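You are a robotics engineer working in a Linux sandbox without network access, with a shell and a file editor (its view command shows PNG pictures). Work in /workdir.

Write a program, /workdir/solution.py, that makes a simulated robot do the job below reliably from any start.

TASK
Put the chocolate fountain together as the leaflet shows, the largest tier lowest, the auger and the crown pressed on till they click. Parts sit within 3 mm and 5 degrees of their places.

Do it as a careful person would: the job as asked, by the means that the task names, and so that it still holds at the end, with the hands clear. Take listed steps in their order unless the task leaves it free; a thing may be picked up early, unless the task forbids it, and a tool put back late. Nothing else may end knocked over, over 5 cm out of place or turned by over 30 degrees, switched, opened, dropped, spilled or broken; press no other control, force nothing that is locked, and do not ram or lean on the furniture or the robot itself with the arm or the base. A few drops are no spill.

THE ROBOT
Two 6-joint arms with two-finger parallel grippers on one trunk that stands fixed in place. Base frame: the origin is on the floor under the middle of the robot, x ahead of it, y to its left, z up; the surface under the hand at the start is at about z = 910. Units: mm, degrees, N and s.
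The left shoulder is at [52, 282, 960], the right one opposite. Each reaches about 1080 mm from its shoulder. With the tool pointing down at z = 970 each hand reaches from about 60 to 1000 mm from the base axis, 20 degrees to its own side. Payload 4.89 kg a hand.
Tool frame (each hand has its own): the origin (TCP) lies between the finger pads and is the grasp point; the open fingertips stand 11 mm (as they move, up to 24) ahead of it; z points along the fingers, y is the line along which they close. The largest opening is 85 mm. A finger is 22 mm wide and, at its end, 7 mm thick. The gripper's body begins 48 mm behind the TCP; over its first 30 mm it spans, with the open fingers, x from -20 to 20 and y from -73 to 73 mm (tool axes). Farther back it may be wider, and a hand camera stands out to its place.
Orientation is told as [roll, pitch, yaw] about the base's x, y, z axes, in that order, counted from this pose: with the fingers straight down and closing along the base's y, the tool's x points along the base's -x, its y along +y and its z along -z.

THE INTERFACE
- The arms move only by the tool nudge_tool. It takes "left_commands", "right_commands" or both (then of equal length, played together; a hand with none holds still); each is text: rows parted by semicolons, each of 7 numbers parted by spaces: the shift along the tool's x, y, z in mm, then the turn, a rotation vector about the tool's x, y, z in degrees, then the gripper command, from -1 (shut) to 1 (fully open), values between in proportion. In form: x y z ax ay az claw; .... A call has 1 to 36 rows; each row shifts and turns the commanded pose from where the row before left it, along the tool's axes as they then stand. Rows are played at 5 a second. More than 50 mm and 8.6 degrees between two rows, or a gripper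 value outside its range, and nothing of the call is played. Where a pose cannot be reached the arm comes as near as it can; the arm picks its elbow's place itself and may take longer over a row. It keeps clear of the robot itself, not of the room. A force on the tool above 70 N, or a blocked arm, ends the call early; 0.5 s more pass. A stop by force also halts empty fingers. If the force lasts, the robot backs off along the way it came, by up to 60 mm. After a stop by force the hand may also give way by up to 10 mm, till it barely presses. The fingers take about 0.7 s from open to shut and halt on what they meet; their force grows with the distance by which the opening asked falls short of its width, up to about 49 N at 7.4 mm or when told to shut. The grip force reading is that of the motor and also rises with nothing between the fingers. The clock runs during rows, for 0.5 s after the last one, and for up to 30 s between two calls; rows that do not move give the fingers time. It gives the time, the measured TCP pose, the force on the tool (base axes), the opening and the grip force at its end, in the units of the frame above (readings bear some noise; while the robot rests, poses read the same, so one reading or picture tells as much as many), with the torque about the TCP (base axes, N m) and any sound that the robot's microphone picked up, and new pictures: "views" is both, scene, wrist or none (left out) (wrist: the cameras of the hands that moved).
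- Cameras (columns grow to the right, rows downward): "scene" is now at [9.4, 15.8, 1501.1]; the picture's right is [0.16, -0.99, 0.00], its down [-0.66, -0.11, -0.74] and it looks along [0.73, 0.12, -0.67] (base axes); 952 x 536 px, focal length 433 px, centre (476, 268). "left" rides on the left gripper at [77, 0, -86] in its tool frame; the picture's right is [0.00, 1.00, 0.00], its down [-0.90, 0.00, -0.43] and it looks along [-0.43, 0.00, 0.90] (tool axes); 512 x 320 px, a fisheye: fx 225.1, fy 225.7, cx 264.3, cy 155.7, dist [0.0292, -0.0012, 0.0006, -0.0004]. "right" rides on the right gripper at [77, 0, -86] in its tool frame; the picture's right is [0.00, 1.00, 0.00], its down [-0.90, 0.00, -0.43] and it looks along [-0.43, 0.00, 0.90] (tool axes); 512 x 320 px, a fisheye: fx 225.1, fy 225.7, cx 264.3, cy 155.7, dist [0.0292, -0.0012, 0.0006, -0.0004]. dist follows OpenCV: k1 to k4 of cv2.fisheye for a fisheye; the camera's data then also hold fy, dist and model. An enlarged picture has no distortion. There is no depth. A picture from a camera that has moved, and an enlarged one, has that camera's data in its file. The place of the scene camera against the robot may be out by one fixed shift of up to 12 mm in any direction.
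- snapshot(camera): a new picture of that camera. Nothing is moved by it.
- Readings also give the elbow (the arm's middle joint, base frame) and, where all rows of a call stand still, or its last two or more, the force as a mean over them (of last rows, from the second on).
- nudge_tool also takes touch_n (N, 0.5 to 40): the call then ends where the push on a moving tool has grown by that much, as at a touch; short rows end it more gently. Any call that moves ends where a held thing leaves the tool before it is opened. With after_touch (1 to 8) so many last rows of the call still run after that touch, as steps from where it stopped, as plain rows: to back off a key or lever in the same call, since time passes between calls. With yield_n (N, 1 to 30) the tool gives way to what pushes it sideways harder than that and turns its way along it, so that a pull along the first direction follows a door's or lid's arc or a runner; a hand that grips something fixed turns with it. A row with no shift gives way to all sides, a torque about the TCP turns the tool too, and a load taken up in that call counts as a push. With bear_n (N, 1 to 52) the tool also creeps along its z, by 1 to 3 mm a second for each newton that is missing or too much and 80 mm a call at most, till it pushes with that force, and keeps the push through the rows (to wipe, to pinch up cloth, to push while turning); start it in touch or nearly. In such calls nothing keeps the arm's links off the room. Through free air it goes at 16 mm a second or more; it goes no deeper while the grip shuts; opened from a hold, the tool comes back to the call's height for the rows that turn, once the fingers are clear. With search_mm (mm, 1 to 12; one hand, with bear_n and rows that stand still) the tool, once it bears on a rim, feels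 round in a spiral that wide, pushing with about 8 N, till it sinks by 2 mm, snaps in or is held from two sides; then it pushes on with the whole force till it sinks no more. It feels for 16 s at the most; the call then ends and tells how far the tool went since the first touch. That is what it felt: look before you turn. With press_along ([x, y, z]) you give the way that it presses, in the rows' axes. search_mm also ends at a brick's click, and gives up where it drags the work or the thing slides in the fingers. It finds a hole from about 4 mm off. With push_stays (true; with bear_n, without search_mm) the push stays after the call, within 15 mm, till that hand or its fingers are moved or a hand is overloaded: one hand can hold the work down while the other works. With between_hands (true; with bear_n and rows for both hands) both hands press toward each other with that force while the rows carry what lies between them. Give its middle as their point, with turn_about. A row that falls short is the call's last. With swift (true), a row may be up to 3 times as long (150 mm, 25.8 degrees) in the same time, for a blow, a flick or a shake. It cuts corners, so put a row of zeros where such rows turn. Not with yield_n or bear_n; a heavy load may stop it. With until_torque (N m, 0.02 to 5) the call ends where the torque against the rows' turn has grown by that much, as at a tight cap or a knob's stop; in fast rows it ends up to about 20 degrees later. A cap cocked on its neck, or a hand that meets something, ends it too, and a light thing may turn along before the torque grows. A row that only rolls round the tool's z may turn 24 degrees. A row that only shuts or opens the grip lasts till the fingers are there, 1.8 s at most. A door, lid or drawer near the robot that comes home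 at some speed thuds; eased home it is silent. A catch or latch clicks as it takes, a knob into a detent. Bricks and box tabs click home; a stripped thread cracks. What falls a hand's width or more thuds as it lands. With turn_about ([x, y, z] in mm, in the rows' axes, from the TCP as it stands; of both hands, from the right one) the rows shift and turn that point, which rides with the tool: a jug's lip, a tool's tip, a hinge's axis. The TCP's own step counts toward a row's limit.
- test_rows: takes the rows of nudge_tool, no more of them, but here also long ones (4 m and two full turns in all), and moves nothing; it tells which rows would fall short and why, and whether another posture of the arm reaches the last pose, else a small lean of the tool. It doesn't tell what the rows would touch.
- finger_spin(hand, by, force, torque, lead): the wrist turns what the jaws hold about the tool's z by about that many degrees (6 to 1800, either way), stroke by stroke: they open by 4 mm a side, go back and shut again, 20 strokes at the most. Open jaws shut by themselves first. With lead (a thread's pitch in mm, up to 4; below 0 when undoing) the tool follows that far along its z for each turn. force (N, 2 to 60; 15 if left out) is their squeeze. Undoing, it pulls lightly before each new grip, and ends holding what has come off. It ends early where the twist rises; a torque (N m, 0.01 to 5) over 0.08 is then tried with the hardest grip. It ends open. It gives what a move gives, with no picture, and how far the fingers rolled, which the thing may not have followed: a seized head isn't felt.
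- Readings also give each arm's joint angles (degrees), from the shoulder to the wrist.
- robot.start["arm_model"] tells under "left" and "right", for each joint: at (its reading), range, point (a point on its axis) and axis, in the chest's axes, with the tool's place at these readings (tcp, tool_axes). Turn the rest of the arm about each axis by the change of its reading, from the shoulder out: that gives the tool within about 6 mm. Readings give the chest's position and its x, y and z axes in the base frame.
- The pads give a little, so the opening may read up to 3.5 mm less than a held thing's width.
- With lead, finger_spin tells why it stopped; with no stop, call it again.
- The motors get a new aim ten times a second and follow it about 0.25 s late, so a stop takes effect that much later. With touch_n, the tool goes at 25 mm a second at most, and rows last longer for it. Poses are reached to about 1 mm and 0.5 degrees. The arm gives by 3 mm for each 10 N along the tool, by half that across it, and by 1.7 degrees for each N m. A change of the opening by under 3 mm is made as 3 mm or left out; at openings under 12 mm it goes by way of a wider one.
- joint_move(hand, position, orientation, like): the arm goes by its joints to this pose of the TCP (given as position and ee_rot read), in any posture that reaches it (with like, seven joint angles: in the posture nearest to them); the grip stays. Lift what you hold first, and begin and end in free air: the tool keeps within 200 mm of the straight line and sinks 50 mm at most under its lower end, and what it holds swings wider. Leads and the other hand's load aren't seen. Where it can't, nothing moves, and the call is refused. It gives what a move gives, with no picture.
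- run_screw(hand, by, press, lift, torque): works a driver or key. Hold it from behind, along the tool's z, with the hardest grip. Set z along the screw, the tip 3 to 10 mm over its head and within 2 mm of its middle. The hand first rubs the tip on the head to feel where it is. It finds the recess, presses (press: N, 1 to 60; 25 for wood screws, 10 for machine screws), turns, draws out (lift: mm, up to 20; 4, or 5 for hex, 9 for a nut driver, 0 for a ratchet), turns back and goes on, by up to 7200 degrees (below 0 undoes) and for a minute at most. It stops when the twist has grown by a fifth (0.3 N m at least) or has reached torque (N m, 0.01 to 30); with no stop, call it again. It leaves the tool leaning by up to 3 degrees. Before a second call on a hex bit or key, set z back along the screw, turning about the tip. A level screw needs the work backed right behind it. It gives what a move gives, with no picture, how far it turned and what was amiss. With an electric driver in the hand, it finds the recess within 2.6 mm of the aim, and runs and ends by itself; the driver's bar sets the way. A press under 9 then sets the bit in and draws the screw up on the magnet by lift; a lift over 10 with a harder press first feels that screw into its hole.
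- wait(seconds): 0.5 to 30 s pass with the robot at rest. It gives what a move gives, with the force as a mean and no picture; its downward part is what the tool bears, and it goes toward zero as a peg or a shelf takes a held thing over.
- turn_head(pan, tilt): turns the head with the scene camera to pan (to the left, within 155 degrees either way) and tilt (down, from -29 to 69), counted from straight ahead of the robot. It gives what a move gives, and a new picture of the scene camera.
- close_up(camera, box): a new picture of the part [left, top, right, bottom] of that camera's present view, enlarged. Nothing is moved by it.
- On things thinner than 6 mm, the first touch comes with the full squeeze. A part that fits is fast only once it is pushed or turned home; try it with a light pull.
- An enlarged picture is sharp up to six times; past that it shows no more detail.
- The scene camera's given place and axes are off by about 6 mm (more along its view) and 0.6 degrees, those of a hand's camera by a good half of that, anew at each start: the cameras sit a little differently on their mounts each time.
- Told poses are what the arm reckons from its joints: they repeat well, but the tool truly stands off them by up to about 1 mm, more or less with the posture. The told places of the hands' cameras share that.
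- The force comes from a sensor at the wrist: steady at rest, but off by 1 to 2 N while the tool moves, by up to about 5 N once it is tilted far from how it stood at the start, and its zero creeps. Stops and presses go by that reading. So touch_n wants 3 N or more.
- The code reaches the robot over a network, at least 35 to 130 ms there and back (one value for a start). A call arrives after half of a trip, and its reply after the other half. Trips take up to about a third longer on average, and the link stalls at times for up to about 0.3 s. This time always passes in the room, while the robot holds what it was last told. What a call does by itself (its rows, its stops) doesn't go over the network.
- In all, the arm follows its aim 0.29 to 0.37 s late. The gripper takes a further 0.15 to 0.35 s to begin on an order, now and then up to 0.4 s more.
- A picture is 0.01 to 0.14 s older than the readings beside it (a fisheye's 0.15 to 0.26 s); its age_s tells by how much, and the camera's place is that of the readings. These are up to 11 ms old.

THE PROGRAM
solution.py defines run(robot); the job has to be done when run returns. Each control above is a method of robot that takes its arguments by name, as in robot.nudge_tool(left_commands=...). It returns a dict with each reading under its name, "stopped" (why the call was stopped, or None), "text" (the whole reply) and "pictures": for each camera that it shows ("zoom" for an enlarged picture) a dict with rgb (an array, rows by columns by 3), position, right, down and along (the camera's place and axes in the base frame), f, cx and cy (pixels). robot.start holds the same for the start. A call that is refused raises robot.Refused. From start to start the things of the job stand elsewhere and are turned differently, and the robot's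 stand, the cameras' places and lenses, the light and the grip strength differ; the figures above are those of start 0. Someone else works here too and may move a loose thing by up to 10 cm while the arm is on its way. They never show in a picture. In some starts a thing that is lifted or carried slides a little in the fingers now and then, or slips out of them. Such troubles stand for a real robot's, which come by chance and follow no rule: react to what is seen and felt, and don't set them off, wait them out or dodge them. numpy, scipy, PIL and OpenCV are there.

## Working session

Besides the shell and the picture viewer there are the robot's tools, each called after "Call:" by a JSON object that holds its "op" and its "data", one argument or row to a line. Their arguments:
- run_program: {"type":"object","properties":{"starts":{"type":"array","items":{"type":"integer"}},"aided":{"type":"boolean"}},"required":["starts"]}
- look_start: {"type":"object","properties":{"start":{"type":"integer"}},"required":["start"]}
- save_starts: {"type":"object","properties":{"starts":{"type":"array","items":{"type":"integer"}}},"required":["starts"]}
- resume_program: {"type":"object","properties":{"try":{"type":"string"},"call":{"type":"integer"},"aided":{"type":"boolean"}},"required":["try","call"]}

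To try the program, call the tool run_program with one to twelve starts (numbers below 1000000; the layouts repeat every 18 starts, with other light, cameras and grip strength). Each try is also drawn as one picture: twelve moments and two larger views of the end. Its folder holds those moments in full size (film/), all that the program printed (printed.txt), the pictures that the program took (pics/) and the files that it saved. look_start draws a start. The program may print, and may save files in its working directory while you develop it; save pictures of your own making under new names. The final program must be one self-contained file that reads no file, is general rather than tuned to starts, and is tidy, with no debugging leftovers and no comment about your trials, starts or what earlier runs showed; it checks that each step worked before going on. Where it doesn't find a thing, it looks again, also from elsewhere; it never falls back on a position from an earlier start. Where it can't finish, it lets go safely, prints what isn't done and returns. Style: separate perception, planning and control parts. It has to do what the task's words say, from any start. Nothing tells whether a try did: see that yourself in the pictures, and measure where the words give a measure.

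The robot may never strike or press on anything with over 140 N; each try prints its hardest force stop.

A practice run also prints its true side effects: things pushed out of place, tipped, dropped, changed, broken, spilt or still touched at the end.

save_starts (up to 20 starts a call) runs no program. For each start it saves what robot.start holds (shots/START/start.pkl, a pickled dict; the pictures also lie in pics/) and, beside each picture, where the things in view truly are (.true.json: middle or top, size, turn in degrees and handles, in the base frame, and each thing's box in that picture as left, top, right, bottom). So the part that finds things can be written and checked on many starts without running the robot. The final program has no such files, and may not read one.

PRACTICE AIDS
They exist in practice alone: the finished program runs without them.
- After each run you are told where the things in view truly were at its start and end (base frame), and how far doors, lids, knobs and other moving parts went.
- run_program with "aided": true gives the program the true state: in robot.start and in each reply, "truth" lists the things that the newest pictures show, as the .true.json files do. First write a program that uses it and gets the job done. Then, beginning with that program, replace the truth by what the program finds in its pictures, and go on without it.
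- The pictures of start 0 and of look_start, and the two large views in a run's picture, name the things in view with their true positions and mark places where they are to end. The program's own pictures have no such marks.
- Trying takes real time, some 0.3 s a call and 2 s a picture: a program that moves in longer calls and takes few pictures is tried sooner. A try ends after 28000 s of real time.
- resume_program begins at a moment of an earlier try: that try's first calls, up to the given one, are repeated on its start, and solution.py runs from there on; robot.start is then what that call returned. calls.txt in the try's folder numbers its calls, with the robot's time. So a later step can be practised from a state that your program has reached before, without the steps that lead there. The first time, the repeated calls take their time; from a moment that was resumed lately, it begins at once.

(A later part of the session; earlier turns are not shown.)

```bash
cd /workdir; cat src/70_job.py
```

```text
# =============================================================================
# Handling the parts
# =============================================================================

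class Handler:
    """Takes parts, puts them down and puts them on the fountain, checking each move as it goes."""

    def __init__(self, mover, lookout):
        self.mover, self.lookout = mover, lookout
        self.arms, self.world = mover.arms, mover.world

    def approach(self, step):
        """Bring a hand before the part and measure it there. Returns the grip to take."""
        part = step.part
        for _ in range(3):
            pick, planned = plan_pick(self.world, step), self.world.parts[part]
            if not pick:
                raise Mishap(f'no grip found for the {part.name}')
            self.mover.park(other(pick.side))
            self.arms[pick.side].open_wide()
            self.mover.go(pick.side, backed(pick.tool, STAND_OFF))
            if not self.lookout.confirm(part, [planned], pick.side):
                break
            found = self.world.parts[part]
            if np.linalg.norm(found.p - planned.p) < 5 and angle_between(found.axis, planned.axis) < 4:
                return replace(pick, tool=correction(planned, found) @ pick.tool)
        raise Mishap(f'the {part.name} is not where it was')

    def take(self, step, pick):
        arm, part, pose = self.arms[pick.side], step.part, self.world.parts[step.part]
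        arm.set_opening(pick.band.width + FINGER_PLAY)
        arm.move(backed(pick.tool, 45), 20.0, rest=1)
        for back, pace in ((10, 5.0), (0, 2.5)):
            if not arm.feel_way(backed(pick.tool, back).p - arm.pose.p, pace):
                raise Mishap(f'the fingers met something on the way to the {part.name}')
        arm.set_opening(0)
        say('gripped', pick.side, arm.width, arm.read('grasp_force'), arm.force, arm.pose.p - pick.tool.p)  #dev
        if not -4.0 < arm.width - pick.band.width < 2.0:
            arm.set_opening(pick.band.width + FINGER_PLAY)
            raise Mishap(f'the grip on the {part.name} is not as planned')
        arm.load = Load(part, arm.pose.inverse() @ pose, pick.band.width)
        threaded = self.world.off_axis(part.middle(pose)) < 30
        lift = max(COUNTER_Z + step.entry + 2 * HOVER_GAP - pose.p[2], 5.0) if threaded else LIFT
        if arm.shift(lift * UP, 8.0, rest=1)['stopped']:
            raise Mishap(f'the {part.name} did not come up')

    def let_go(self, side):
        arm = self.arms[side]
        load, self.world.parts[arm.load.part], arm.load = arm.load, arm.load_pose, None
        arm.set_opening(load.width + FINGER_PLAY)
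        arm.move(backed(arm.pose, STAND_OFF), 15.0)

    def put_down(self, side, tool):
        arm = self.arms[side]
        self.mover.go(side, tool.moved(30 * UP))
        if arm.feel_way(-20 * UP, 4.0):
            arm.feel_way(-16 * UP, 1.2, force=4.0)
        say('put down', arm.load_pose.p, arm.force)  #dev
        self.let_go(side)

    def fetch(self, step):
        """Get the part into the right hand, turning it on the board first where that is needed."""
        part, pose = step.part, self.world.parts.get(step.part)
        plain = pose and pose.tilt < 5 and (self.world.floor(pose.p) == BOARD_Z or self.world.off_axis(pose.p) < 30)
        if not plain and not (pose and self.lookout.inspect(part, pose)):
            raise Mishap(f'the {part.name} is not where it seemed to be')
        for _ in range(5):
            pick = self.approach(step)
            self.take(step, pick)
            if not pick.put_down:
                return
            self.put_down(pick.side, pick.put_down)
        raise Mishap(f'the {part.name} could not be turned upright')

    def line_up(self, step):
        """Bring the held part just over the fountain, on its axis."""
        arm = self.arms['right']
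        hover = plan_insertion(self.world, step, arm.load.in_hand)[1]
        if not hover:
            raise Mishap(f'the {step.part.name} cannot be brought over the fountain')
        self.mover.go('right', hover.moved(15 * UP))
        self.lookout.watch_fountain(step)
        for _ in range(4):
            self.lookout.sight_on_fountain(step)
            held, wanted = arm.load_pose, self.world.on_axis(step.entry + HOVER_GAP)
            arm.move(correction(held, wanted) @ arm.pose, 6.0, rest=3)
            say('corrected', wanted.p - held.p, held.tilt, 'left', wanted.p - arm.load_pose.p, arm.load_pose.tilt)  #dev
            if self.world.off_axis(held.p) < 3 and held.tilt < 1.2:
                return
        raise Mishap(f'the {step.part.name} could not be lined up')

    def descend(self, step):
        """Lower the held part along the fountain's axis till it touches; returns its height."""
        arm = self.arms['right']
        for height, pace in ((step.entry - 22, 2.0), (step.seat + 18, 4.0), (step.seat - 4, 1.5)):
            goal = self.world.on_axis(max(height, step.seat - 4)).p
            if arm.load_pose.p[2] > goal[2] + 1:
                free = arm.feel_way(goal - arm.load_pose.p, pace)
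                say('lower', height, free, arm.load_pose.p - self.world.on_axis(0).p, arm.force)  #dev
                if not free:
                    break
        return arm.load_pose.p[2] - COUNTER_Z

    def insert(self, step):
        """Lower the held part to its seat. Where it stops short, see whether it has slid, else feel for the way on."""
        arm, world = self.arms['right'], self.world
        for _ in range(6):
            if self.descend(step) < step.stop:
                return
            expected = arm.load_pose
            fit = self.lookout.see(step.part, self.lookout.held_guesses())
            if fit.match < SEEN:
                break
            arm.load_seen_at(fit.pose)
            if world.is_on_fountain(step, fit.pose, step.stop):
                return
            if np.linalg.norm(fit.pose.p - expected.p) > 2.5 or fit.pose.tilt > 2:
                arm.move(correction(fit.pose, world.on_axis(fit.pose.p[2] - COUNTER_Z + 3)) @ arm.pose, 3.0)
            else:
                arm.press_down(10, search_mm=3)
        raise Mishap(f'the {step.part.name} does not go on')

    def press_with_fingertips(self, step):
        arm, top = self.arms['right'], self.world.parts[step.part].at(step.part.height)[2] - COUNTER_Z
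        tool = plan_fingertip_press(self.world, top, step.press.opening)
        if not tool:
            raise Mishap(f'the {step.part.name} cannot be reached for pressing')
        self.mover.go('right', tool.moved(35 * UP))
        arm.set_opening(step.press.opening)
        if arm.feel_way(tool.p + 8 * UP - arm.pose.p, 5.0) and arm.feel_way(-14 * UP, 1.5):
            raise Mishap(f'the fingertips did not meet the {step.part.name}')
        say('touched', arm.pose.p - tool.p)  #dev
        arm.press_down(50)
        arm.shift(12 * UP, rest=1)
        arm.set_opening(MAX_OPENING)
        arm.shift(45 * UP)

    def empty_hand(self, side, step):
        """Set down what a hand still holds, and draw it back from whatever it may be near."""
        arm, world = self.arms[side], self.world
        if not arm.load:
            if np.linalg.norm(arm.pose.p - parked_pose(side).p) > 10:
                arm.move(backed(arm.pose, 40), 15.0)
            return
        part, held = arm.load.part, arm.load_pose
        threaded = world.off_axis(held.p) < 10 and held.p[2] - COUNTER_Z < step.entry - 7
        if not threaded and arm.width > 6:
            arm.shift(15 * UP, 8.0)
            self.mover.park(other(side))
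            for tilt in (0, part.lying_tilt or 0):
                tool = plan_put_down(world, side, arm.load, free_places(world, part, tilt))[1]
                if tool:
                    return self.put_down(side, tool)
            arm.feel_way((BOARD_Z - part.middle(held)[2] - 20) * UP, 4.0)
        self.let_go(side)

    def clear_hands(self, step):
        for side in SIDE_SIGN:
            try:
                self.empty_hand(side, step)
            except Slip:
                self.let_go(side)
        for side in SIDE_SIGN:
            self.mover.park(side)


# =============================================================================
# The job
# =============================================================================

ATTEMPTS = 8


class Job:
    """Does the leaflet's steps, and begins a step anew where something goes wrong."""

    def __init__(self, link, arms, eyes, world):
        self.link, self.arms, self.world = link, arms, world
        mover = Mover(arms, world)
        self.lookout = Lookout(eyes, mover)
        self.handler = Handler(mover, self.lookout)
        self.clicks_before = 0

    def put_on(self, step):
        self.handler.fetch(step)
        self.handler.line_up(step)
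        self.clicks_before = self.link.clicks
        self.handler.insert(step)
        if step.press and step.press.in_grip:
            self.arms['right'].press_down(step.press.in_grip)
        self.handler.let_go('right')

    def is_home(self, step, pressed):
        """Whether the part was seen at its seat, and a tight one has clicked or was pressed."""
        pose = self.world.parts[step.part]
        if not step.press:
            return self.world.is_on_fountain(step, pose, step.stop)
        fast = self.link.clicks > self.clicks_before if step.press.clicks else pressed
        return fast and self.world.is_on_fountain(step, pose, step.seat + 2.8)

    def finish(self, step):
        """See that the part is in its place, and press it home if it is a tight one."""
        world = self.world
        self.lookout.watch_fountain(step)
        for presses in range(3):
            heights = {round(step.seat), round(world.parts[step.part].p[2] - COUNTER_Z)}
            if not self.lookout.see_on_fountain(step, heights):
                break
            if self.is_home(step, presses > 0):
                return world.seat(step)
            if not (step.press and presses < 2 and world.is_on_fountain(step, world.parts[step.part], step.entry - 2)):
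                break
            self.handler.press_with_fingertips(step)
        raise Mishap(f'the {step.part.name} is not home')

    def complete(self, step):
        for attempt in range(ATTEMPTS):
            try:
                if attempt:
                    self.handler.clear_hands(step)
                    self.lookout.find_again(step)
                pose = self.world.parts.get(step.part)
                if not (pose and self.world.is_on_fountain(step, pose, step.entry - 2 if step.press else step.stop)):
                    self.put_on(step)
                return self.finish(step)
            except Mishap as mishap:
                print(f'{step.part.name}, attempt {attempt + 1}: {mishap}')
                if isinstance(mishap, Slip):
                    self.handler.let_go(next(side for side, arm in self.arms.items() if arm.load))
        raise Mishap(f'the {step.part.name} could not be put on')

    def assemble(self):
        try:
            for step in STEPS:
                say('==', step.part.name)  #dev
                self.complete(step)
            print('The fountain is put together.')
        except Mishap as mishap:
            missing = ', '.join(step.part.name for step in STEPS if step.part not in self.world.seated)
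            print(f'Not done: {mishap}. Not in place: {missing}.')
        try:
            self.handler.clear_hands(step)
        except Mishap as mishap:
            print(f'The hands could not be parked: {mishap}.')


def run(robot):
    link = Link(robot)
    arms = {side: Arm(link, side) for side in SIDE_SIGN}
    eyes = Eyes(link, arms)
    try:
        world = first_survey(eyes, arms)
    except Mishap as mishap:
        print(f'Nothing is done: {mishap}.')
        return
    _JOB[0] = (link, arms, world)  #dev
    Job(link, arms, eyes, world).assemble()
```

```bash
cd /workdir; cat src/50_control.py src/60_look.py
```

```text
# =============================================================================
# Control
# =============================================================================

class Mishap(Exception):
    """Something went wrong that a fresh look and another try may mend."""


class Slip(Mishap):
    """The held part has left the fingers."""


class Link:
    """Passes calls to the robot, keeps the newest readings and counts the clicks that it hears."""

    def __init__(self, robot):
        self.robot = robot
        self.reading = robot.start
        self.clicks = 0

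    def call(self, name, **arguments):
        try:
            reply = getattr(self.robot, name)(**arguments)
        except self.robot.Refused as refusal:
            raise Mishap(f'the robot refused {name}: {refusal}') from refusal
        self.clicks += any(sound in str(reply.get('heard')) for sound in ('snap', 'click'))
        if 'left_position' in reply and 'right_position' in reply:
            self.reading = reply
        return reply


class Arm:
    """One arm with its gripper. Moves are reckoned from the measured pose."""

    give = np.array([0.2, 0.2, 0.42])  # mm for each N, in the tool's axes

    def __init__(self, link, side):
        self.link, self.side = link, side
        self.claw = 1.0
        self.load = None

    def read(self, name):
        return self.link.reading[f'{self.side}_{name}']

    @property
    def pose(self):
        turned = Rotation.from_euler('xyz', self.read('ee_rot'), degrees=True).as_matrix()
        return Pose(turned @ FINGERS_DOWN, np.array(self.read('position'), float))

    @property
    def width(self):
        return float(self.read('width'))

    @property
    def force(self):
        return np.array(self.read('force'), float)

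    @property
    def load_pose(self):
        return self.pose @ self.load.in_hand

    def load_seen_at(self, pose):
        self.load = replace(self.load, in_hand=self.pose.inverse() @ pose)

    def play(self, steps, **options):
        """Play steps (shift and turn in the tool's axes); returns the last reply."""
        for first in range(0, len(steps), 36):
            rows = ';'.join(' '.join(f'{v:.3f}' for v in (*step, self.claw)) for step in steps[first:first + 36])
            reply = self.link.call('nudge_tool', views='none', **{f'{self.side}_commands': rows}, **options)
            if self.load and (self.width < 6 or 'left the tool' in str(reply['stopped'])):
                raise Slip(f'the {self.load.part.name} slipped from the fingers')
            if reply['stopped']:
                break
        return reply

    def follow(self, poses, rest=2, **options):
        steps, here = [], self.pose
        for pose in poses:
            step = here.inverse() @ pose
            steps.append([*step.p, *rotvec_of(step.R)])
            here = pose
        return self.play(steps + [[0.0] * 6] * rest, **options)

    def move(self, target, step=40.0, rest=2, **options):
        return self.follow(between(self.side, self.pose, target, step), rest, **options)

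    def shift(self, offset, step=20.0, rest=2, **options):
        return self.move(self.pose.moved(offset), step, rest, **options)

    def travel(self, corners):
        legs = zip([self.pose] + corners, corners)
        return self.follow([pose for a, b in legs for pose in between(self.side, a, b, 40.0)], rest=3)

    def feel_way(self, offset, step, force=6.0):
        """Shift gently; tells whether the whole way was free."""
        return not self.shift(offset, step, rest=1, touch_n=force)['stopped']

    def press_down(self, force, **options):
        """Press straight down with a force, and ease off again."""
        before = self.force
        self.play([[0.0] * 6] * 12, bear_n=force, press_along=(self.pose.R.T @ -UP).tolist(), **options)
        axes = self.pose.R
        say('pressed', self.pose.p, self.force, self.link.reading.get('heard'), self.link.reading['stopped'])  #dev
        self.shift(axes @ (self.give * (axes.T @ (self.force - before))), 4.0)
        say('eased', self.pose.p, self.force)  #dev

    def set_opening(self, width):
        self.claw = float(np.clip(2 * width / MAX_OPENING - 1, -1, 1))
        return self.play([[0.0] * 6] * 2)

    def open_wide(self):
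        if self.claw < 1:
            self.set_opening(MAX_OPENING)


class Mover:
    """Moves the arms along ways that keep clear of what is known."""

    def __init__(self, arms, world):
        self.arms, self.world = arms, world

    def go(self, side, goal):
        arm = self.arms[side]
        if np.linalg.norm(arm.pose.p - goal.p) < 2 and np.linalg.norm(rotvec_of(arm.pose.R.T @ goal.R)) < 1:
            return
        route = plan_route(self.world, side, arm.pose, goal, arm.width, arm.load)
        if not route:
            raise Mishap(f'no free way for the {side} hand')
        stopped = arm.travel(route)['stopped']
        if stopped or np.linalg.norm(arm.pose.p - goal.p) > 6:
            raise Mishap(f'the {side} hand did not get there ({stopped})')

    def park(self, side):
        self.go(side, parked_pose(side))


class Eyes:
    """Takes enlarged pictures and gives them their calibrated cameras."""

    def __init__(self, link, arms):
        self.link, self.arms = link, arms
        self.whole = {name: View(name, picture) for name, picture in link.reading['pictures'].items()}
        self.on_tool = {side: arm.pose.inverse() @ self.whole[side].told for side, arm in arms.items()}
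        self.mounts = dict.fromkeys(self.whole, IDENTITY)

    def turn_head(self, pan, tilt):
        self.whole['scene'] = View('scene', self.link.call('turn_head', pan=pan, tilt=tilt)['pictures']['scene'])

    def pixels_now(self, camera, points):
        view = self.whole[camera]
        told = view.told if camera == 'scene' else self.arms[camera].pose @ self.on_tool[camera]
        view.pose = told @ self.mounts[camera]
        return view.project(points)

    def picture(self, camera, low, high):
        box = [int(round(v)) for v in (*low, *high)]
        return self.link.call('close_up', camera=camera, box=box)['pictures']['zoom']

    def close_up(self, camera, points, margin=15.0):
        """A view that holds the points with a margin in mm, or None if they are out of sight."""
        size = self.whole[camera].size
        around = np.reshape(points, (-1, 1, 3)) + margin * np.vstack([np.eye(3), -np.eye(3)])
        pixels = np.clip(self.pixels_now(camera, around.reshape(-1, 3)), 0, size)
        low, high = pixels.min(0), pixels.max(0)
        if min(high - low) < 8:
            return None
        half = np.maximum((high - low) / 2, size[1] / 12)
        middle = np.clip((low + high) / 2, half, size - half)
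        return View(camera, self.picture(camera, middle - half, middle + half), self.mounts[camera])

    def close_ups(self, cameras, points, margin=15.0):
        return list(filter(None, (self.close_up(camera, points, margin) for camera in cameras)))

    def panorama(self, zoom=3.5):
        """One large view of the counter from the scene camera, joined from enlarged tiles."""
        points = np.array(list(itertools.product((340, 920), (-540, 560), (COUNTER_Z, COUNTER_Z + 190))))
        size = self.whole['scene'].size
        pixels = np.clip(self.pixels_now('scene', points), 0, size)
        low, high, tile = pixels.min(0), pixels.max(0), np.round(size / zoom)
        counts = np.ceil((high - low) / (tile - 3)).astype(int)
        starts = [np.linspace(low[k], max(high[k] - tile[k], low[k]), counts[k]).round() for k in (0, 1)]
        corners = [np.minimum(corner, size - tile) for corner in itertools.product(*starts)]
        tiles = [self.picture('scene', corner, corner + tile) for corner in corners]
        return View('scene', join_tiles(tiles), self.mounts['scene'])


# =============================================================================
# Looking: keeping the knowledge of the counter true
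# =============================================================================

CAMERAS = ('scene', 'left', 'right')
SEARCH_ORDER = (BOWL, AUGER, TOWER, LARGE_TIER, MEDIUM_TIER, SMALL_TIER, CROWN, GUIDE)


def first_survey(eyes, arms):
    """Calibrate the cameras from high above the counter, and find the board and the parts."""
    eyes.turn_head(0, 42)
    for side, arm in arms.items():
        arm.move(parked_pose(side), rest=0)
    views = []
    for side, arm in arms.items():
        target, poses = calibration_poses(side)
        for pose in poses:
            arm.move(pose, rest=3)
            views.append(eyes.close_up(side, target, 200))
        arm.move(parked_pose(side))
    panorama = eyes.panorama()
    eyes.mounts = calibrate(views + [panorama])
    search = Search([panorama], views)
    board = search.board()
    base = search.standing(BASE, board, 0.0)
    if base.match < SEEN:
        base = Search([view for view in views if view.camera == 'right'], [panorama]).standing(BASE, board, 0.0)
    if base.match < SEEN - 0.08:
        raise Mishap('the base is not found')
    parts = {BASE: base.pose.moved((COUNTER_Z - base.pose.p[2]) * UP)}
    for part in SEARCH_ORDER:
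        for pose in search.loose(part, board, parts)[:1]:
            parts[part] = pose
    say('survey', base.match, board.p, *[f'{part.name} {part.middle(pose).round()} t{pose.tilt:.0f}' for part, pose in parts.items()])  #dev
    return World(board, parts)


class Lookout:
    """Measures parts from close by, and finds them again when they are not where they were."""

    def __init__(self, eyes, mover):
        self.eyes, self.mover = eyes, mover
        self.arms, self.world = mover.arms, mover.world
        self.shifts_at_fountain = {camera: np.zeros(3) for camera in CAMERAS}

    def covers(self, part):
        """All that may hide some of a part."""
        hands = [(Hand(arm.width), arm.pose) for arm in self.arms.values()]
        links = [(Posture(side, arm.pose), IDENTITY) for side, arm in self.arms.items()]
        return hands + links + [(shape, pose) for shape, pose in self.world.parts.items() if shape is not part]

    # --- loose parts ----------------------------------------------------------

    def confirm(self, part, guesses, side):
        """Fit a loose part again with a hand's camera close by; tells whether it is there."""
        views = self.eyes.close_ups((side, 'scene'), np.vstack([part.hull(guess) for guess in guesses]))
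        covers = self.covers(part)
        fit = fit_resting(part, guesses, views, covers)
        note('confirm', part, guesses[0], fit, views)  #dev
        pose, match = fit.pose, fit.match
        if views and self.world.stands_on_board(pose):
            pose = part.slid(pose, BOARD_Z - pose.p[2])
            own = fit_in_view(part, pose, views[0], 0.1, covers)
            say('own', own.pose.p, own.match)  #dev
            if own.match > SEEN:
                sight = part.middle(own.pose) - views[0].pose.p
                pose, match = own.pose.moved(sight / sight[2] * (BOARD_Z - own.pose.p[2])), max(match, own.match - 0.1)
                say('  ->', pose.p)  #dev
        unmoved = np.linalg.norm(fit.pose.p - guesses[0].p) < 2.5 and angle_between(pose.axis, guesses[0].axis) < 3
        there = match > SEEN + (-0.05 if unmoved else 0.05)
        if there:
            self.world.parts[part] = pose
        return there

    def inspect(self, part, guess):
        """Bring a hand's camera over a place; tells whether the part lies there."""
        looks = [(distance, yaw, slant) for distance in (210, 270, 340) for slant in (15, 35, 50) for yaw in (0, 40, -40)]
        target = part.middle(guess) + 0.4 * part.height * guess.axis[2] * UP
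        plans = {side: plan_view(self.world, side, target, looks) for side in SIDE_SIGN}
        side = min(plans, key=lambda side: plans[side][0] + 2 * (side == 'left'))
        if not plans[side][1]:
            return False
        self.mover.park(other(side))
        self.arms[side].open_wide()
        self.mover.go(side, plans[side][1])
        return self.confirm(part, part.lookalikes(guess), side)

    # --- at the fountain ------------------------------------------------------

    def watch_fountain(self, step):
        """Bring the left hand's camera to the side of the fountain."""
        looks = [(distance, yaw, slant) for slant in (68, 55, 42) for distance in (330, 400) for yaw in (-90, -70, -110)]
        pose = plan_view(self.world, 'left', self.world.on_axis(step.entry + step.part.height / 3).p, looks)[1]
        if pose:
            self.arms['left'].open_wide()
            self.mover.go('left', pose)

    def fountain_views(self, points, margin=15.0):
        views = self.eyes.close_ups(CAMERAS, points, margin)
        for view in views:
            view.pose = view.pose.moved(self.shifts_at_fountain[view.camera])
        return views

    def see(self, part, guesses):
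        """The best fit of a part near some guesses at the fountain, in fresh pictures of all cameras."""
        views = self.fountain_views(np.vstack([part.hull(guess) for guess in guesses]))
        fit = fit_near(part, guesses, views, Doubt(2.5, 2.3, 3.0), self.covers(part))
        note('see', part, guesses[0], fit, views)  #dev
        return fit

    def held_guesses(self):
        """Where the right hand's load is, or may have slid to."""
        arm = self.arms['right']
        slides = [np.zeros(3)] + [distance * way for distance in (5, 10) for way in (-UP, arm.pose.axis)]
        return [arm.load_pose.moved(slide) for slide in slides]

    def sight_on_fountain(self, step):
        """Measure the held part against the fountain, each camera being set by the mate that it sees."""
        arm, world = self.arms['right'], self.world
        world.parts[step.part] = arm.load_pose
        mate = world.parts[step.mate]
        around = step.mate.hull(mate)
        around[:, 2] = np.maximum(around[:, 2], around[:, 2].max() - 75)
        views = self.fountain_views(np.vstack([around, step.part.hull(arm.load_pose)]), 10.0)
        fit, shifts = agree_on(step.mate, mate, views, self.covers(step.mate))
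        note('mate', step.mate, mate, fit, views)  #dev
        if fit.match < SEEN:
            raise Mishap('the fountain is not where it was')
        for view in views:
            view.pose = view.pose.moved(shifts.get(view.camera, 0))
            self.shifts_at_fountain[view.camera] += shifts.get(view.camera, 0)
        say('shifts', *self.shifts_at_fountain.values())  #dev
        world.move_fountain(fit.pose.p - mate.p)
        held = fit_near(step.part, self.held_guesses(), views, Doubt(2.5, 2.5, 3.0), self.covers(step.part))
        note('held', step.part, arm.load_pose, held, views)  #dev
        if held.match < SEEN:
            raise Mishap(f'the {step.part.name} is not seen in the hand')
        arm.load_seen_at(held.pose)

    def see_on_fountain(self, step, heights):
        """Look for the part on the fountain's axis at some heights; tells whether it is there."""
        guesses = [pose for height in heights for pose in spun(step.part, self.world.on_axis(height))]
        fit = self.see(step.part, guesses)
        if fit.match > SEEN:
            self.world.parts[step.part] = fit.pose
            say('on fountain', fit.pose.p - self.world.on_axis(step.seat).p)  #dev
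        return fit.match > SEEN

    # --- after a mishap -------------------------------------------------------

    def refresh(self, search, without):
        """Bring the places of the fountain and of the loose parts but one up to date."""
        world = self.world
        lowest, height = (BOWL, STEPS[0].seat) if BOWL in world.seated else (BASE, 0.0)
        fit = search.standing(lowest, world.board, height)
        say('fountain', fit.pose.p - world.parts[lowest].p, fit.match)  #dev
        if fit.match > SEEN and world.off_axis(fit.pose.p) > 4:
            world.move_fountain(fit.pose.p - world.parts[lowest].p)
        for part in SEARCH_ORDER:
            if part is not without and part not in world.seated:
                old = world.parts.pop(part, None)
                stays = old and fit_part(part, old, search.views, Doubt(1.5, 1.0, 1.0), self.covers(part)).match > SEEN
                for pose in [old] if stays else search.loose(part, world.board, world.parts)[:1]:
                    world.parts[part] = pose
                    say('moved', part.name, part.middle(pose).round(), pose.tilt) if not stays else 0  #dev

    def views_from_above(self):
        """Views of the counter from both hands' cameras."""
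        views = []
        for side in SIDE_SIGN:
            self.mover.park(other(side))
            target, poses = calibration_poses(side)
            self.mover.go(side, poses[2])
            views.append(self.eyes.close_up(side, target, 260))
            self.mover.park(side)
        return views

    def find_again(self, step):
        """Survey the counter anew, above all for this step's part."""
        world, part = self.world, step.part
        last = world.parts.pop(part, None)
        search = Search([self.eyes.panorama()])
        self.refresh(search, part)
        if last and world.off_axis(last.p) < 100:
            self.watch_fountain(step)
            if self.see_on_fountain(step, np.arange(step.seat, step.entry + 5, 5.0)):
                return
        for thorough in (False, True):
            if thorough:
                search = Search([*self.views_from_above(), self.eyes.panorama()])
            places = search.loose(part, world.board, world.parts)
            say('places', [part.middle(pose).round() for pose in places])  #dev
            for pose in places[:3]:
                world.parts[part] = pose
                if self.inspect(part, pose):
                    return
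                del world.parts[part]
        raise Mishap(f'the {part.name} is not found')
```

```bash
cd /workdir; cat src/00_head.py src/10_shapes.py; cat dev/tail_x.py dev/dbg.py dev/brief.sh
```

```text
"""Assemble the chocolate fountain in the leaflet's order.

Perception finds the parts by fitting their known outlines to camera pictures,
planning chooses grips that the arms can reach and that keep clear of the other
parts, control moves the arms, and the job at the end ties the three together.
Units are mm, degrees and N, in the robot's base frame.
"""
import functools
import itertools
from dataclasses import dataclass, replace

import cv2
import numpy as np
from scipy.optimize import least_squares
from scipy.sparse.csgraph import dijkstra
from scipy.spatial.distance import cdist
from scipy.spatial.transform import Rotation

COUNTER_Z = 910.0
BOARD_Z = COUNTER_Z + 9.0
BOARD_HALF = np.array([105.0, 290.0])
UP = np.array([0.0, 0.0, 1.0])


# =============================================================================
# Geometry
# =============================================================================

def unit(v):
    v = np.asarray(v, float)
    return v / np.maximum(np.linalg.norm(v, axis=-1, keepdims=True), 1e-9)


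def turn(rotvec):
    """Rotation matrix for a rotation vector in degrees."""
    return Rotation.from_rotvec(np.array(rotvec, float), degrees=True).as_matrix()


def rotvec_of(matrix):
    return Rotation.from_matrix(matrix).as_rotvec(degrees=True)


def angle_between(a, b):
    return float(np.degrees(np.arccos(np.clip(unit(a) @ unit(b), -1, 1))))


def swing(a, b):
    """The smallest rotation that takes direction a to direction b."""
    axis = np.cross(a, b)
    if np.linalg.norm(axis) < 1e-9:
        axis = np.cross(a, [0.6, 0.8, 0.01])
    return turn(unit(axis) * angle_between(a, b))


@dataclass(frozen=True, eq=False)
class Pose:
    """A rigid frame. A part's frame has its origin in its foot and z up its axis."""
    R: np.ndarray
    p: np.ndarray

    @staticmethod
    def along(foot, axis=UP):
        return Pose(swing(UP, axis), np.array(foot, float))

    @property
    def axis(self):
        return self.R[:, 2]

    @property
    def tilt(self):
        return angle_between(self.axis, UP)

    def __call__(self, points):
        return np.asarray(points, float) @ self.R.T + self.p

    def __matmul__(self, other):
        return Pose(self.R @ other.R, self(other.p))

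    def inverse(self):
        return Pose(self.R.T, -self.R.T @ self.p)

    def at(self, height):
        return self.p + height * self.axis

    def moved(self, shift):
        return Pose(self.R, self.p + shift)

    def turned(self, rotation, pivot):
        return Pose(rotation @ self.R, pivot + rotation @ (self.p - pivot))


IDENTITY = Pose(np.eye(3), np.zeros(3))


def correction(old, new):
    """The smallest motion that takes a round part from one pose to another."""
    rotation = swing(old.axis, new.axis)
    return Pose(rotation, new.p - rotation @ old.p)


# =============================================================================
# The parts, as solids turned about their axes
# =============================================================================

class Shape:
    """A closed profile of (radius, height, shows as an edge), run anticlockwise.

    `rests` are the tilts other than upright at which the part can lie.
    """

    spins = False

    def __init__(self, name, profile, white=False, rests=()):
        self.name, self.white, self.rests = name, white, rests
        profile = np.array(profile, float)
        self.corners, self.crisp = profile[:, :2], profile[:, 2] > 0
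        self.sides = np.roll(self.corners, -1, 0) - self.corners
        self.normals = unit(self.sides[:, ::-1] * [1, -1])
        self.radius, self.height = self.corners.max(0)
        self.lying_tilt = next((tilt for tilt in rests if tilt > 70), None)

    @property
    def bulk_radius(self):
        return np.hypot(self.radius, self.height / 2)

    def skin(self):
        """Points spread over the part's surface, in its own frame."""
        spacing = max(5.0, self.radius / 8)
        rings = [corner + side * share for corner, side in zip(self.corners, self.sides)
                 for share in np.arange(0, 1, spacing / np.linalg.norm(side))]
        return np.vstack([r * circle(np.arange(0, 2 * np.pi, spacing / max(r, 1)))[0] + h * UP for r, h in rings])

    def middle(self, pose):
        return pose.at(self.height / 2)

    def slid(self, pose, distance):
        """The pose moved along its axis in the way that changes the part's look least."""
        return pose.moved(distance * pose.axis)

    def lookalikes(self, pose):
        """The pose, and others that a distant picture may have been taken for."""
        waist = self.corners[self.corners[:, 0] > 0.98 * self.radius, 1].mean()
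        flipped = pose.turned(turn(180 * pose.R[:, 0]), pose.at(waist))
        return [pose, flipped] if pose.tilt > 15 else [pose]

    def hull(self, pose):
        """Points round the part's foot and top."""
        angles = np.radians(np.arange(0, 360, 30))
        return pose([[self.radius * np.cos(a), self.radius * np.sin(a), h] for a in angles for h in (0, self.height)])

    def depth_below_middle(self, axis):
        """How far the part reaches down from its middle with its axis so."""
        across = np.hypot(axis[0], axis[1])
        return float(np.max(self.corners[:, 0] * across - (self.corners[:, 1] - self.height / 2) * axis[2]))

    def distance(self, points):
        """Distance of points in the part's frame from its surface, below zero inside."""
        flat = np.column_stack([np.hypot(points[:, 0], points[:, 1]), points[:, 2]])[:, None] - self.corners
        share = np.clip((flat * self.sides).sum(-1) / (self.sides ** 2).sum(-1), 0, 1)
        nearest = np.linalg.norm(flat - share[..., None] * self.sides, axis=-1).min(1)
        rise = np.where(self.sides[:, 1] == 0, 1e-9, self.sides[:, 1])
        level = flat[..., 1] / rise
        crossings = ((level >= 0) & (level < 1) & (level * self.sides[:, 0] > flat[..., 0])).sum(1)
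        return np.where(crossings % 2, -nearest, nearest)

    def may_hide(self, pose, point, radius, eye):
        """Whether the part at a pose comes near the line of sight to a ball."""
        sight, offset = point - eye, self.middle(pose) - eye
        miss = offset - np.clip(offset @ sight / (sight @ sight), 0, 1) * sight
        return np.linalg.norm(miss) < self.bulk_radius + radius

    def hides(self, points, eye):
        """Which points the part hides from the eye, all in the part's frame."""
        ray = unit(eye - points)[:, None]
        start = points[:, None]
        (r0, h0), (dr, dh) = self.corners.T, self.sides.T
        dh = np.where(dh == 0, 1e-3, dh)
        cone, slope = dr * (start[..., 2] - h0) + dh * r0, dr * ray[..., 2]
        a = dh ** 2 * (ray[..., :2] ** 2).sum(-1) - slope ** 2
        b = dh ** 2 * (ray[..., :2] * start[..., :2]).sum(-1) - cone * slope
        c = dh ** 2 * (start[..., :2] ** 2).sum(-1) - cone ** 2
        square = b ** 2 - a * c
        hidden = np.zeros(square.shape, bool)
        for sign in (-1, 1):
            t = (-b + sign * np.sqrt(np.abs(square))) / np.where(a == 0, 1e-12, a)
            share = (start[..., 2] + t * ray[..., 2] - h0) / dh
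            hidden |= (square > 0) & (t > 0.3) & (share >= 0) & (share <= 1)
        return hidden.any(1)

    def edges(self, eye, spacing):
        """Points on the creases and outlines that face the eye, their tangents and outward normals."""
        found = []
        for k, (r, h) in enumerate(self.corners):
            count = int(np.clip(2 * np.pi * r / spacing, 12, 160 / spacing))
            out, along = circle((np.arange(count) + 0.37 * k) * 2 * np.pi / count)
            points = r * out + h * UP
            normals = [n[0] * out + n[1] * UP for n in self.normals[[k - 1, k]]]
            before, after = (((eye - points) * n).sum(1) > 0 for n in normals)
            keep = (r > 0) & ((before | after) if self.crisp[k] else (before != after))
            found.append((points[keep], along[keep], unit(sum(normals))[keep]))
        for (r, h), (dr, dh), (nr, nh) in zip(self.corners, self.sides, self.normals):
            count = int(np.hypot(dr, dh) / spacing)
            reach = nr * np.hypot(eye[0], eye[1])
            level = nr * r - nh * (eye[2] - h)
            if count and r + dr + r > 0 and abs(level) < abs(reach):
                for sign in (-1, 1):
                    out, _ = circle(np.full(count, np.arctan2(eye[1], eye[0]) + sign * np.arccos(level / reach)))
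                    share = (np.arange(count)[:, None] + 0.5) / count
                    found.append(((r + share * dr) * out + (h + share * dh) * UP,
                                  unit(dr * out + dh * UP), nr * out + nh * UP))
        return [np.vstack(column) for column in zip(*found)]

    def outline(self, pose, eye, spacing=1.5):
        """The edge points that the eye sees of the part at a pose, and their tangents."""
        eye = pose.inverse()(eye)
        points, tangents, normals = self.edges(eye, spacing)
        seen = ~self.hides(points + 0.15 * normals, eye)
        return pose(points[seen]), tangents[seen] @ pose.R.T


class Auger(Shape):
    """A shaft with a screw flight, so that its turn about its own axis shows too."""

    spins = True
    flight_radius, pitch, flight_from, flight_to, flight_thickness = 11.2, 20.0, 16.0, 156.0, 1.3

    def __init__(self, name, profile):
        super().__init__(name, profile, white=True, rests=(90,))
        self.radius = self.flight_radius
        bulk = rod(name, self.radius, self.height)
        self.skin, self.distance = bulk.skin, bulk.distance

    def slid(self, pose, distance):
        return pose @ Pose(turn([0, 0, 360 * distance / self.pitch]), distance * UP)

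    def lookalikes(self, pose):
        flipped = pose.turned(turn(180 * pose.R[:, 0]), self.middle(pose))
        ends = [pose] + ([self.slid(flipped, d).moved(-d * flipped.axis) for d in (0, 5, 10, 15)] if pose.tilt > 15 else [])
        return [self.slid(end, distance) for end in ends for distance in (0, -5, 5, -10, 10)]

    def edges(self, eye, spacing):
        heights = np.arange(self.flight_from, self.flight_to, spacing * 0.4)
        out, along = circle(2 * np.pi * (heights - self.flight_from) / self.pitch)
        tangents = unit(along * self.flight_radius + UP * self.pitch / (2 * np.pi))
        middle = self.flight_radius * out + heights[:, None] * UP
        sight = unit(eye - middle)
        outward = np.sign((sight * out).sum(1, keepdims=True))
        rise = -outward * np.sign((sight * np.cross(out, tangents)).sum(1, keepdims=True))
        flight = middle + rise * UP * self.flight_thickness / 2, tangents, unit(out + rise * UP)
        return [np.vstack(pair) for pair in zip(super().edges(eye, spacing), flight)]

    def hides(self, points, eye):
        path = points[:, None] + np.linspace(1.5, 40, 28)[:, None] * unit(eye - points)[:, None]
        turns = (path[..., 2] - self.flight_from) / self.pitch
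        inside = (np.hypot(path[..., 0], path[..., 1]) < self.flight_radius) & (turns > 0)
        inside &= path[..., 2] < self.flight_to
        layer = np.floor(turns - np.unwrap(np.arctan2(path[..., 1], path[..., 0]), axis=1) / (2 * np.pi))
        crosses = (np.diff(layer, axis=1) != 0) & inside[:, 1:] & inside[:, :-1]
        return crosses.any(1) | super().hides(points, eye)


def circle(angles):
    """Outward and along-the-circle directions at these angles."""
    cos, sin, zero = np.cos(angles), np.sin(angles), np.zeros(len(angles))
    return np.column_stack([cos, sin, zero]), np.column_stack([-sin, cos, zero])


def rod(name, radius, height):
    return Shape(name, [(0, 0, 0), (radius, 0, 1), (radius, height, 1), (0, height, 0)])


def tier_shape(name, bore, radius):
    collar = bore + 3.5
    return Shape(name, [(radius, 0, 1), (radius - 2.8, 7.8, 0), ((radius + collar) / 2, 13.7, 0), (collar, 18, 1),
                        (collar - 0.2, 29.3, 0), (collar - 0.5, 30, 1), (bore, 30, 1), (bore, 16.3, 1), (bore + 2, 15, 0),
                        ((radius + collar) / 2 - 1, 12, 0), (radius - 4, 6, 0), (radius - 2, 0, 1)],
                 rests=(10, 20))


BASE = Shape('base', [(0, 0, 0), (69.8, 0, 0), (71, 6, 0), (72, 9, 0), (64.3, 65.2, 0), (60, 70, 0), (56, 70, 1),
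                      (54.3, 73.8, 0), (53, 77, 1), (48.8, 77, 1), (45.9, 74, 1), (45.9, 70, 1), (4, 70, 0),
                      (4, 98.6, 0), (2.6, 100, 1), (0, 100, 0)])
BOWL = Shape('bowl', [(4.6, 0, 1), (44, 0, 1), (45, 4, 0), (80.2, 32.2, 1), (80.2, 44, 1), (77.5, 44.2, 1), (77.6, 33, 1),
                      (40, 4, 1), (12.1, 4, 0), (12.1, 16.5, 1), (10.6, 18, 1), (4.6, 18, 1)], rests=(7, 15))
AUGER = Auger('auger', [(4.2, 0, 1), (8.1, 0, 1), (8.1, 13.6, 1), (4, 13.6, 0), (4, 172.6, 0), (2.6, 174, 1), (0, 174, 0),
                        (0, 12, 0), (4.2, 12, 0)])
TOWER = Shape('tower', [(12.5, 0, 1), (21.9, 0, 1), (21.9, 71.3, 1), (19.6, 72, 0), (19.6, 106.8, 1), (17.4, 107, 0),
                        (17.4, 141.6, 1), (15.2, 142, 0), (15.2, 179.2, 0), (14.6, 180, 1), (12.4, 180, 1)],
              rests=(90,))
LARGE_TIER = tier_shape('large tier', 20.0, 60.0)
MEDIUM_TIER = tier_shape('medium tier', 17.8, 49.0)
SMALL_TIER = tier_shape('small tier', 15.6, 38.0)
GUIDE = Shape('guide', [(4.4, 0, 1), (11, 0, 1), (12.1, 1.2, 1), (12.1, 7, 0), (15, 7, 1), (15, 16.8, 1),
                        (14, 18, 0), (4.4, 18, 1)], white=True, rests=(25, 58, 90, 160, 180))
CROWN = Shape('crown', [(15.7, 0, 1), (18.6, 0, 1), (18.6, 26.2, 1), (27, 37, 1), (24.6, 38, 1), (15.6, 26.3, 1),
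                        (10.4, 26.3, 1), (10.5, 23, 0), (15.7, 23, 0)], rests=(17, 62, 77, 90, 180))


# =============================================================================
# The robot's own shape
# =============================================================================

FINGERS_DOWN = np.diag([-1.0, 1.0, -1.0])
MAX_OPENING = 85.0
PAD_HALF_WIDTH = 11.0
CAMERA_ON_TOOL = np.array([77.0, 0.0, -86.0])
SIDE_SIGN = {'left': 1.0, 'right': -1.0}


def other(side):
    return 'left' if side == 'right' else 'right'


def fingertip_reach(opening):
    """How far the fingertips stand ahead of the TCP."""
    return np.sqrt(57.15 ** 2 - (opening / 2 - 4.9) ** 2) - 33.0


class Hand:
    """The gripper at one opening, as boxes in the tool's frame."""

    def __init__(self, opening):
        tip, gap = fingertip_reach(opening), opening / 2
        finger = [(-11, gap, tip - 22, 11, gap + 8, tip), (-11, gap, tip - 38, 11, gap + 14, tip - 22),
                  (-16, gap, tip - 54, 16, gap + 33, tip - 36), (-18, gap / 2, -85, 18, gap / 2 + 55, tip - 54)]
        mirrored = [(x0, -y1, z0, x1, -y0, z1) for x0, y0, z0, x1, y1, z1 in finger]
        body = [(-20, -40, -85, 20, 40, -44), (-38, -38, -242, 38, 38, -85),
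                (-52, -16, -113, -20, 16, -75), (20, -14, -112, 97, 14, -76)]
        self.low, self.high = np.split(np.array(finger + mirrored + body, float), 2, axis=1)
        self.corners = np.vstack([np.where(pick, self.high, self.low) for pick in itertools.product((0, 1), repeat=3)])

    def distance(self, points):
        outside = np.maximum(np.maximum(self.low - points[:, None], points[:, None] - self.high), 0)
        return np.sqrt((outside ** 2).sum(-1).min(1))

    def may_hide(self, *_):
        return True

    def hides(self, points, eye):
        others = ~np.all((self.low < eye) & (eye < self.high), axis=1)
        ray = (eye - points)[:, None] + 1e-9
        cuts = (self.low[others] - points[:, None]) / ray, (self.high[others] - points[:, None]) / ray
        enter, leave = np.minimum(*cuts).max(-1), np.maximum(*cuts).min(-1)
        return ((enter < leave) & (leave > 0) & (enter < 1)).any(1)


class Posture:
    """How an arm stands, elbow up, with its tool at a pose. The left arm mirrors the right."""

    shoulder = np.array([60.0, -420.0, 960.0])
    upper_arm, forearm, wrist_offset, wrist_link, tool_length = 425.0, 392.0, 134.0, 100.0, 242.0

    def __init__(self, side, pose):
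        mirror = np.array([1.0, -SIDE_SIGN[side], 1.0])
        across, along = pose.R[:, 0] * mirror, pose.axis * mirror
        centre = pose.p * mirror - self.tool_length * along - self.shoulder
        heading = np.arctan2(centre[1], centre[0]) - np.arcsin(self.wrist_offset / max(np.hypot(*centre[:2]), 135))
        outward = np.array([np.cos(heading), np.sin(heading), 0.0])
        aside = np.array([-outward[1], outward[0], 0.0])
        link = np.cross(along, aside)
        self.wrist_bend = float(np.degrees(np.arcsin(min(np.linalg.norm(link), 1.0))))
        link = unit(link)
        self.roll = float(np.degrees(np.arctan2(np.cross(across, link) @ along, -link @ across))) * mirror[1]
        wrist = centre - self.wrist_offset * aside - self.wrist_link * link
        self.stretch = float(np.linalg.norm(wrist))
        spread = (self.upper_arm ** 2 + self.stretch ** 2 - self.forearm ** 2) / (2 * self.upper_arm * self.stretch)
        rise = np.arctan2(wrist[2], wrist @ outward) + np.arccos(np.clip(spread, -1, 1))
        elbow = self.upper_arm * (np.cos(rise) * outward + np.sin(rise) * UP)
        offset = self.wrist_offset * aside
        joints = [offset, elbow + offset, elbow, wrist, wrist + offset, centre]
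        self.joints = (np.array(joints) + self.shoulder) * mirror

    @property
    def possible(self):
        return 260 < self.stretch < 806 and abs(self.roll) < 168 and self.wrist_bend > 25

    def distance(self, points):
        """How far each point lies from the arm's links."""
        start, span = self.joints[:-1], np.diff(self.joints, axis=0)
        offset = points[:, None] - start
        share = np.clip((offset * span).sum(-1) / (span ** 2).sum(-1), 0, 1)
        return np.sqrt(((offset - share[..., None] * span) ** 2).sum(-1).min(1)) - 62.0

    def may_hide(self, _, point, radius, eye):
        return self.distance(np.linspace(point, eye, 20)[:-2]).min() < radius

    def hides(self, points, eye):
        return (self.distance(np.linspace(points, eye, 20)[:-2].reshape(-1, 3)).reshape(-1, len(points)) < -10).any(0)
def run(robot):
    job=resumed(robot,0,0,7);step=STEPS[-1];arm=job.arms['right'];L=job.lookout;w=job.world
    L.see_on_fountain(step,[243])
    top=w.parts[CROWN].at(26.3)[2]-COUNTER_Z
    tool=plan_fingertip_press(w,top,0)
    job.handler.mover.go('right',tool.moved(40*UP));arm.set_opening(0)
    print(arm.feel_way(tool.p+8*UP-arm.pose.p,5.0),arm.feel_way(-14*UP,1.5))
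    say('touched',arm.pose.p-tool.p,arm.force)
    L.fountain_views(CROWN.hull(w.parts[CROWN]))
    arm.press_down(50)
    say('width',arm.width,arm.pose.p-tool.p)
    L.fountain_views(CROWN.hull(w.parts[CROWN]))
    arm.shift(30*UP,rest=1);arm.set_opening(85);arm.shift(30*UP)
    L.see_on_fountain(step,[243])

import pickle,time
from PIL import Image
np.set_printoptions(precision=2,suppress=True,linewidth=200)
NAMES={'fountain motor base':'base','fountain bowl':'bowl','fountain tower':'tower','large tier':'large tier','medium tier':'medium tier','small tier':'small tier','auger guide':'guide','auger':'auger','fountain crown':'crown'}
SHAPES={s.name:s for s in (BASE,BOWL,AUGER,TOWER,LARGE_TIER,MEDIUM_TIER,SMALL_TIER,GUIDE,CROWN)}
_N=[0];_JOB=[None]
def say(*a):
    j=_JOB[0]
    print(f"[{j[0].count}]" if j else '',*[f'{x:.2f}' if isinstance(x,float) else x for x in a])
def _dump(v): return dict(camera=v.camera,rgb=v.rgb,R=v.pose.R,p=v.pose.p,f=v.f,c=v.centre)
def note(tag,part,guess,fit,views):
    _N[0]+=1
    say(f'#{_N[0]}',tag,part.name,fit.pose.p,'d',fit.pose.p-guess.p,'tilt',fit.pose.tilt,'m',fit.match,np.array(fit.by_view))
    j=_JOB[0]
    pickle.dump(dict(tag=tag,part=part.name,guess=(guess.R,guess.p),fit=(fit.pose.R,fit.pose.p),views=[_dump(v) for v in views],
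        hands=[(a.width,a.pose.R,a.pose.p) for a in j[1].values()],parts={s.name:(p.R,p.p) for s,p in j[2].parts.items()}),open(f'note{_N[0]:03d}.pkl','wb'))
_call=Link.call
def _counted(self,name,**k):
    self.count+=1
    r=_call(self,name,**k)
    if r.get('heard'): say('HEARD',r['heard'])
    if r.get('stopped') and 'changed by as much' not in r['stopped']: say('STOPPED',r['stopped'][:150])
    return r
Link.call=_counted;Link.count=0
def truth_of(reply): return {NAMES.get(t['name'],t['name']):t for t in reply['truth']}
def resumed(robot,run,k,seated):
    """state of an earlier run at its note k"""
    robot.start['pictures']={c:robot.snapshot(camera=c)['pictures'][c] for c in ('scene','left','right')}
    link=Link(robot);arms={s:Arm(link,s) for s in SIDE_SIGN};eyes=Eyes(link,arms)
    S=STATE
    eyes.mounts={c:Pose(np.array(R),np.array(p)) for c,(R,p) in S['mounts'].items()}
    world=World(Pose(*map(np.array,S['board'])),{SHAPES[n]:Pose(*map(np.array,p)) for n,p in S['parts'].items()})
    world.seated=[BASE]+[s.part for s in STEPS[:seated]]
    for a in arms.values(): a.claw=2*min(a.width,85)/85-1
    _JOB[0]=(link,arms,world)
    return Job(link,arms,eyes,world)
#!/bin/bash
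for d in "$@"; do echo "##### $d"; grep -E "attempt|==|STOPPED|lower.*False|Not done|together|pressed|put down|places|moved|survey|gripped" $d/printed.txt | grep -v "held thing left" | cut -c1-${W:-130}; done
```

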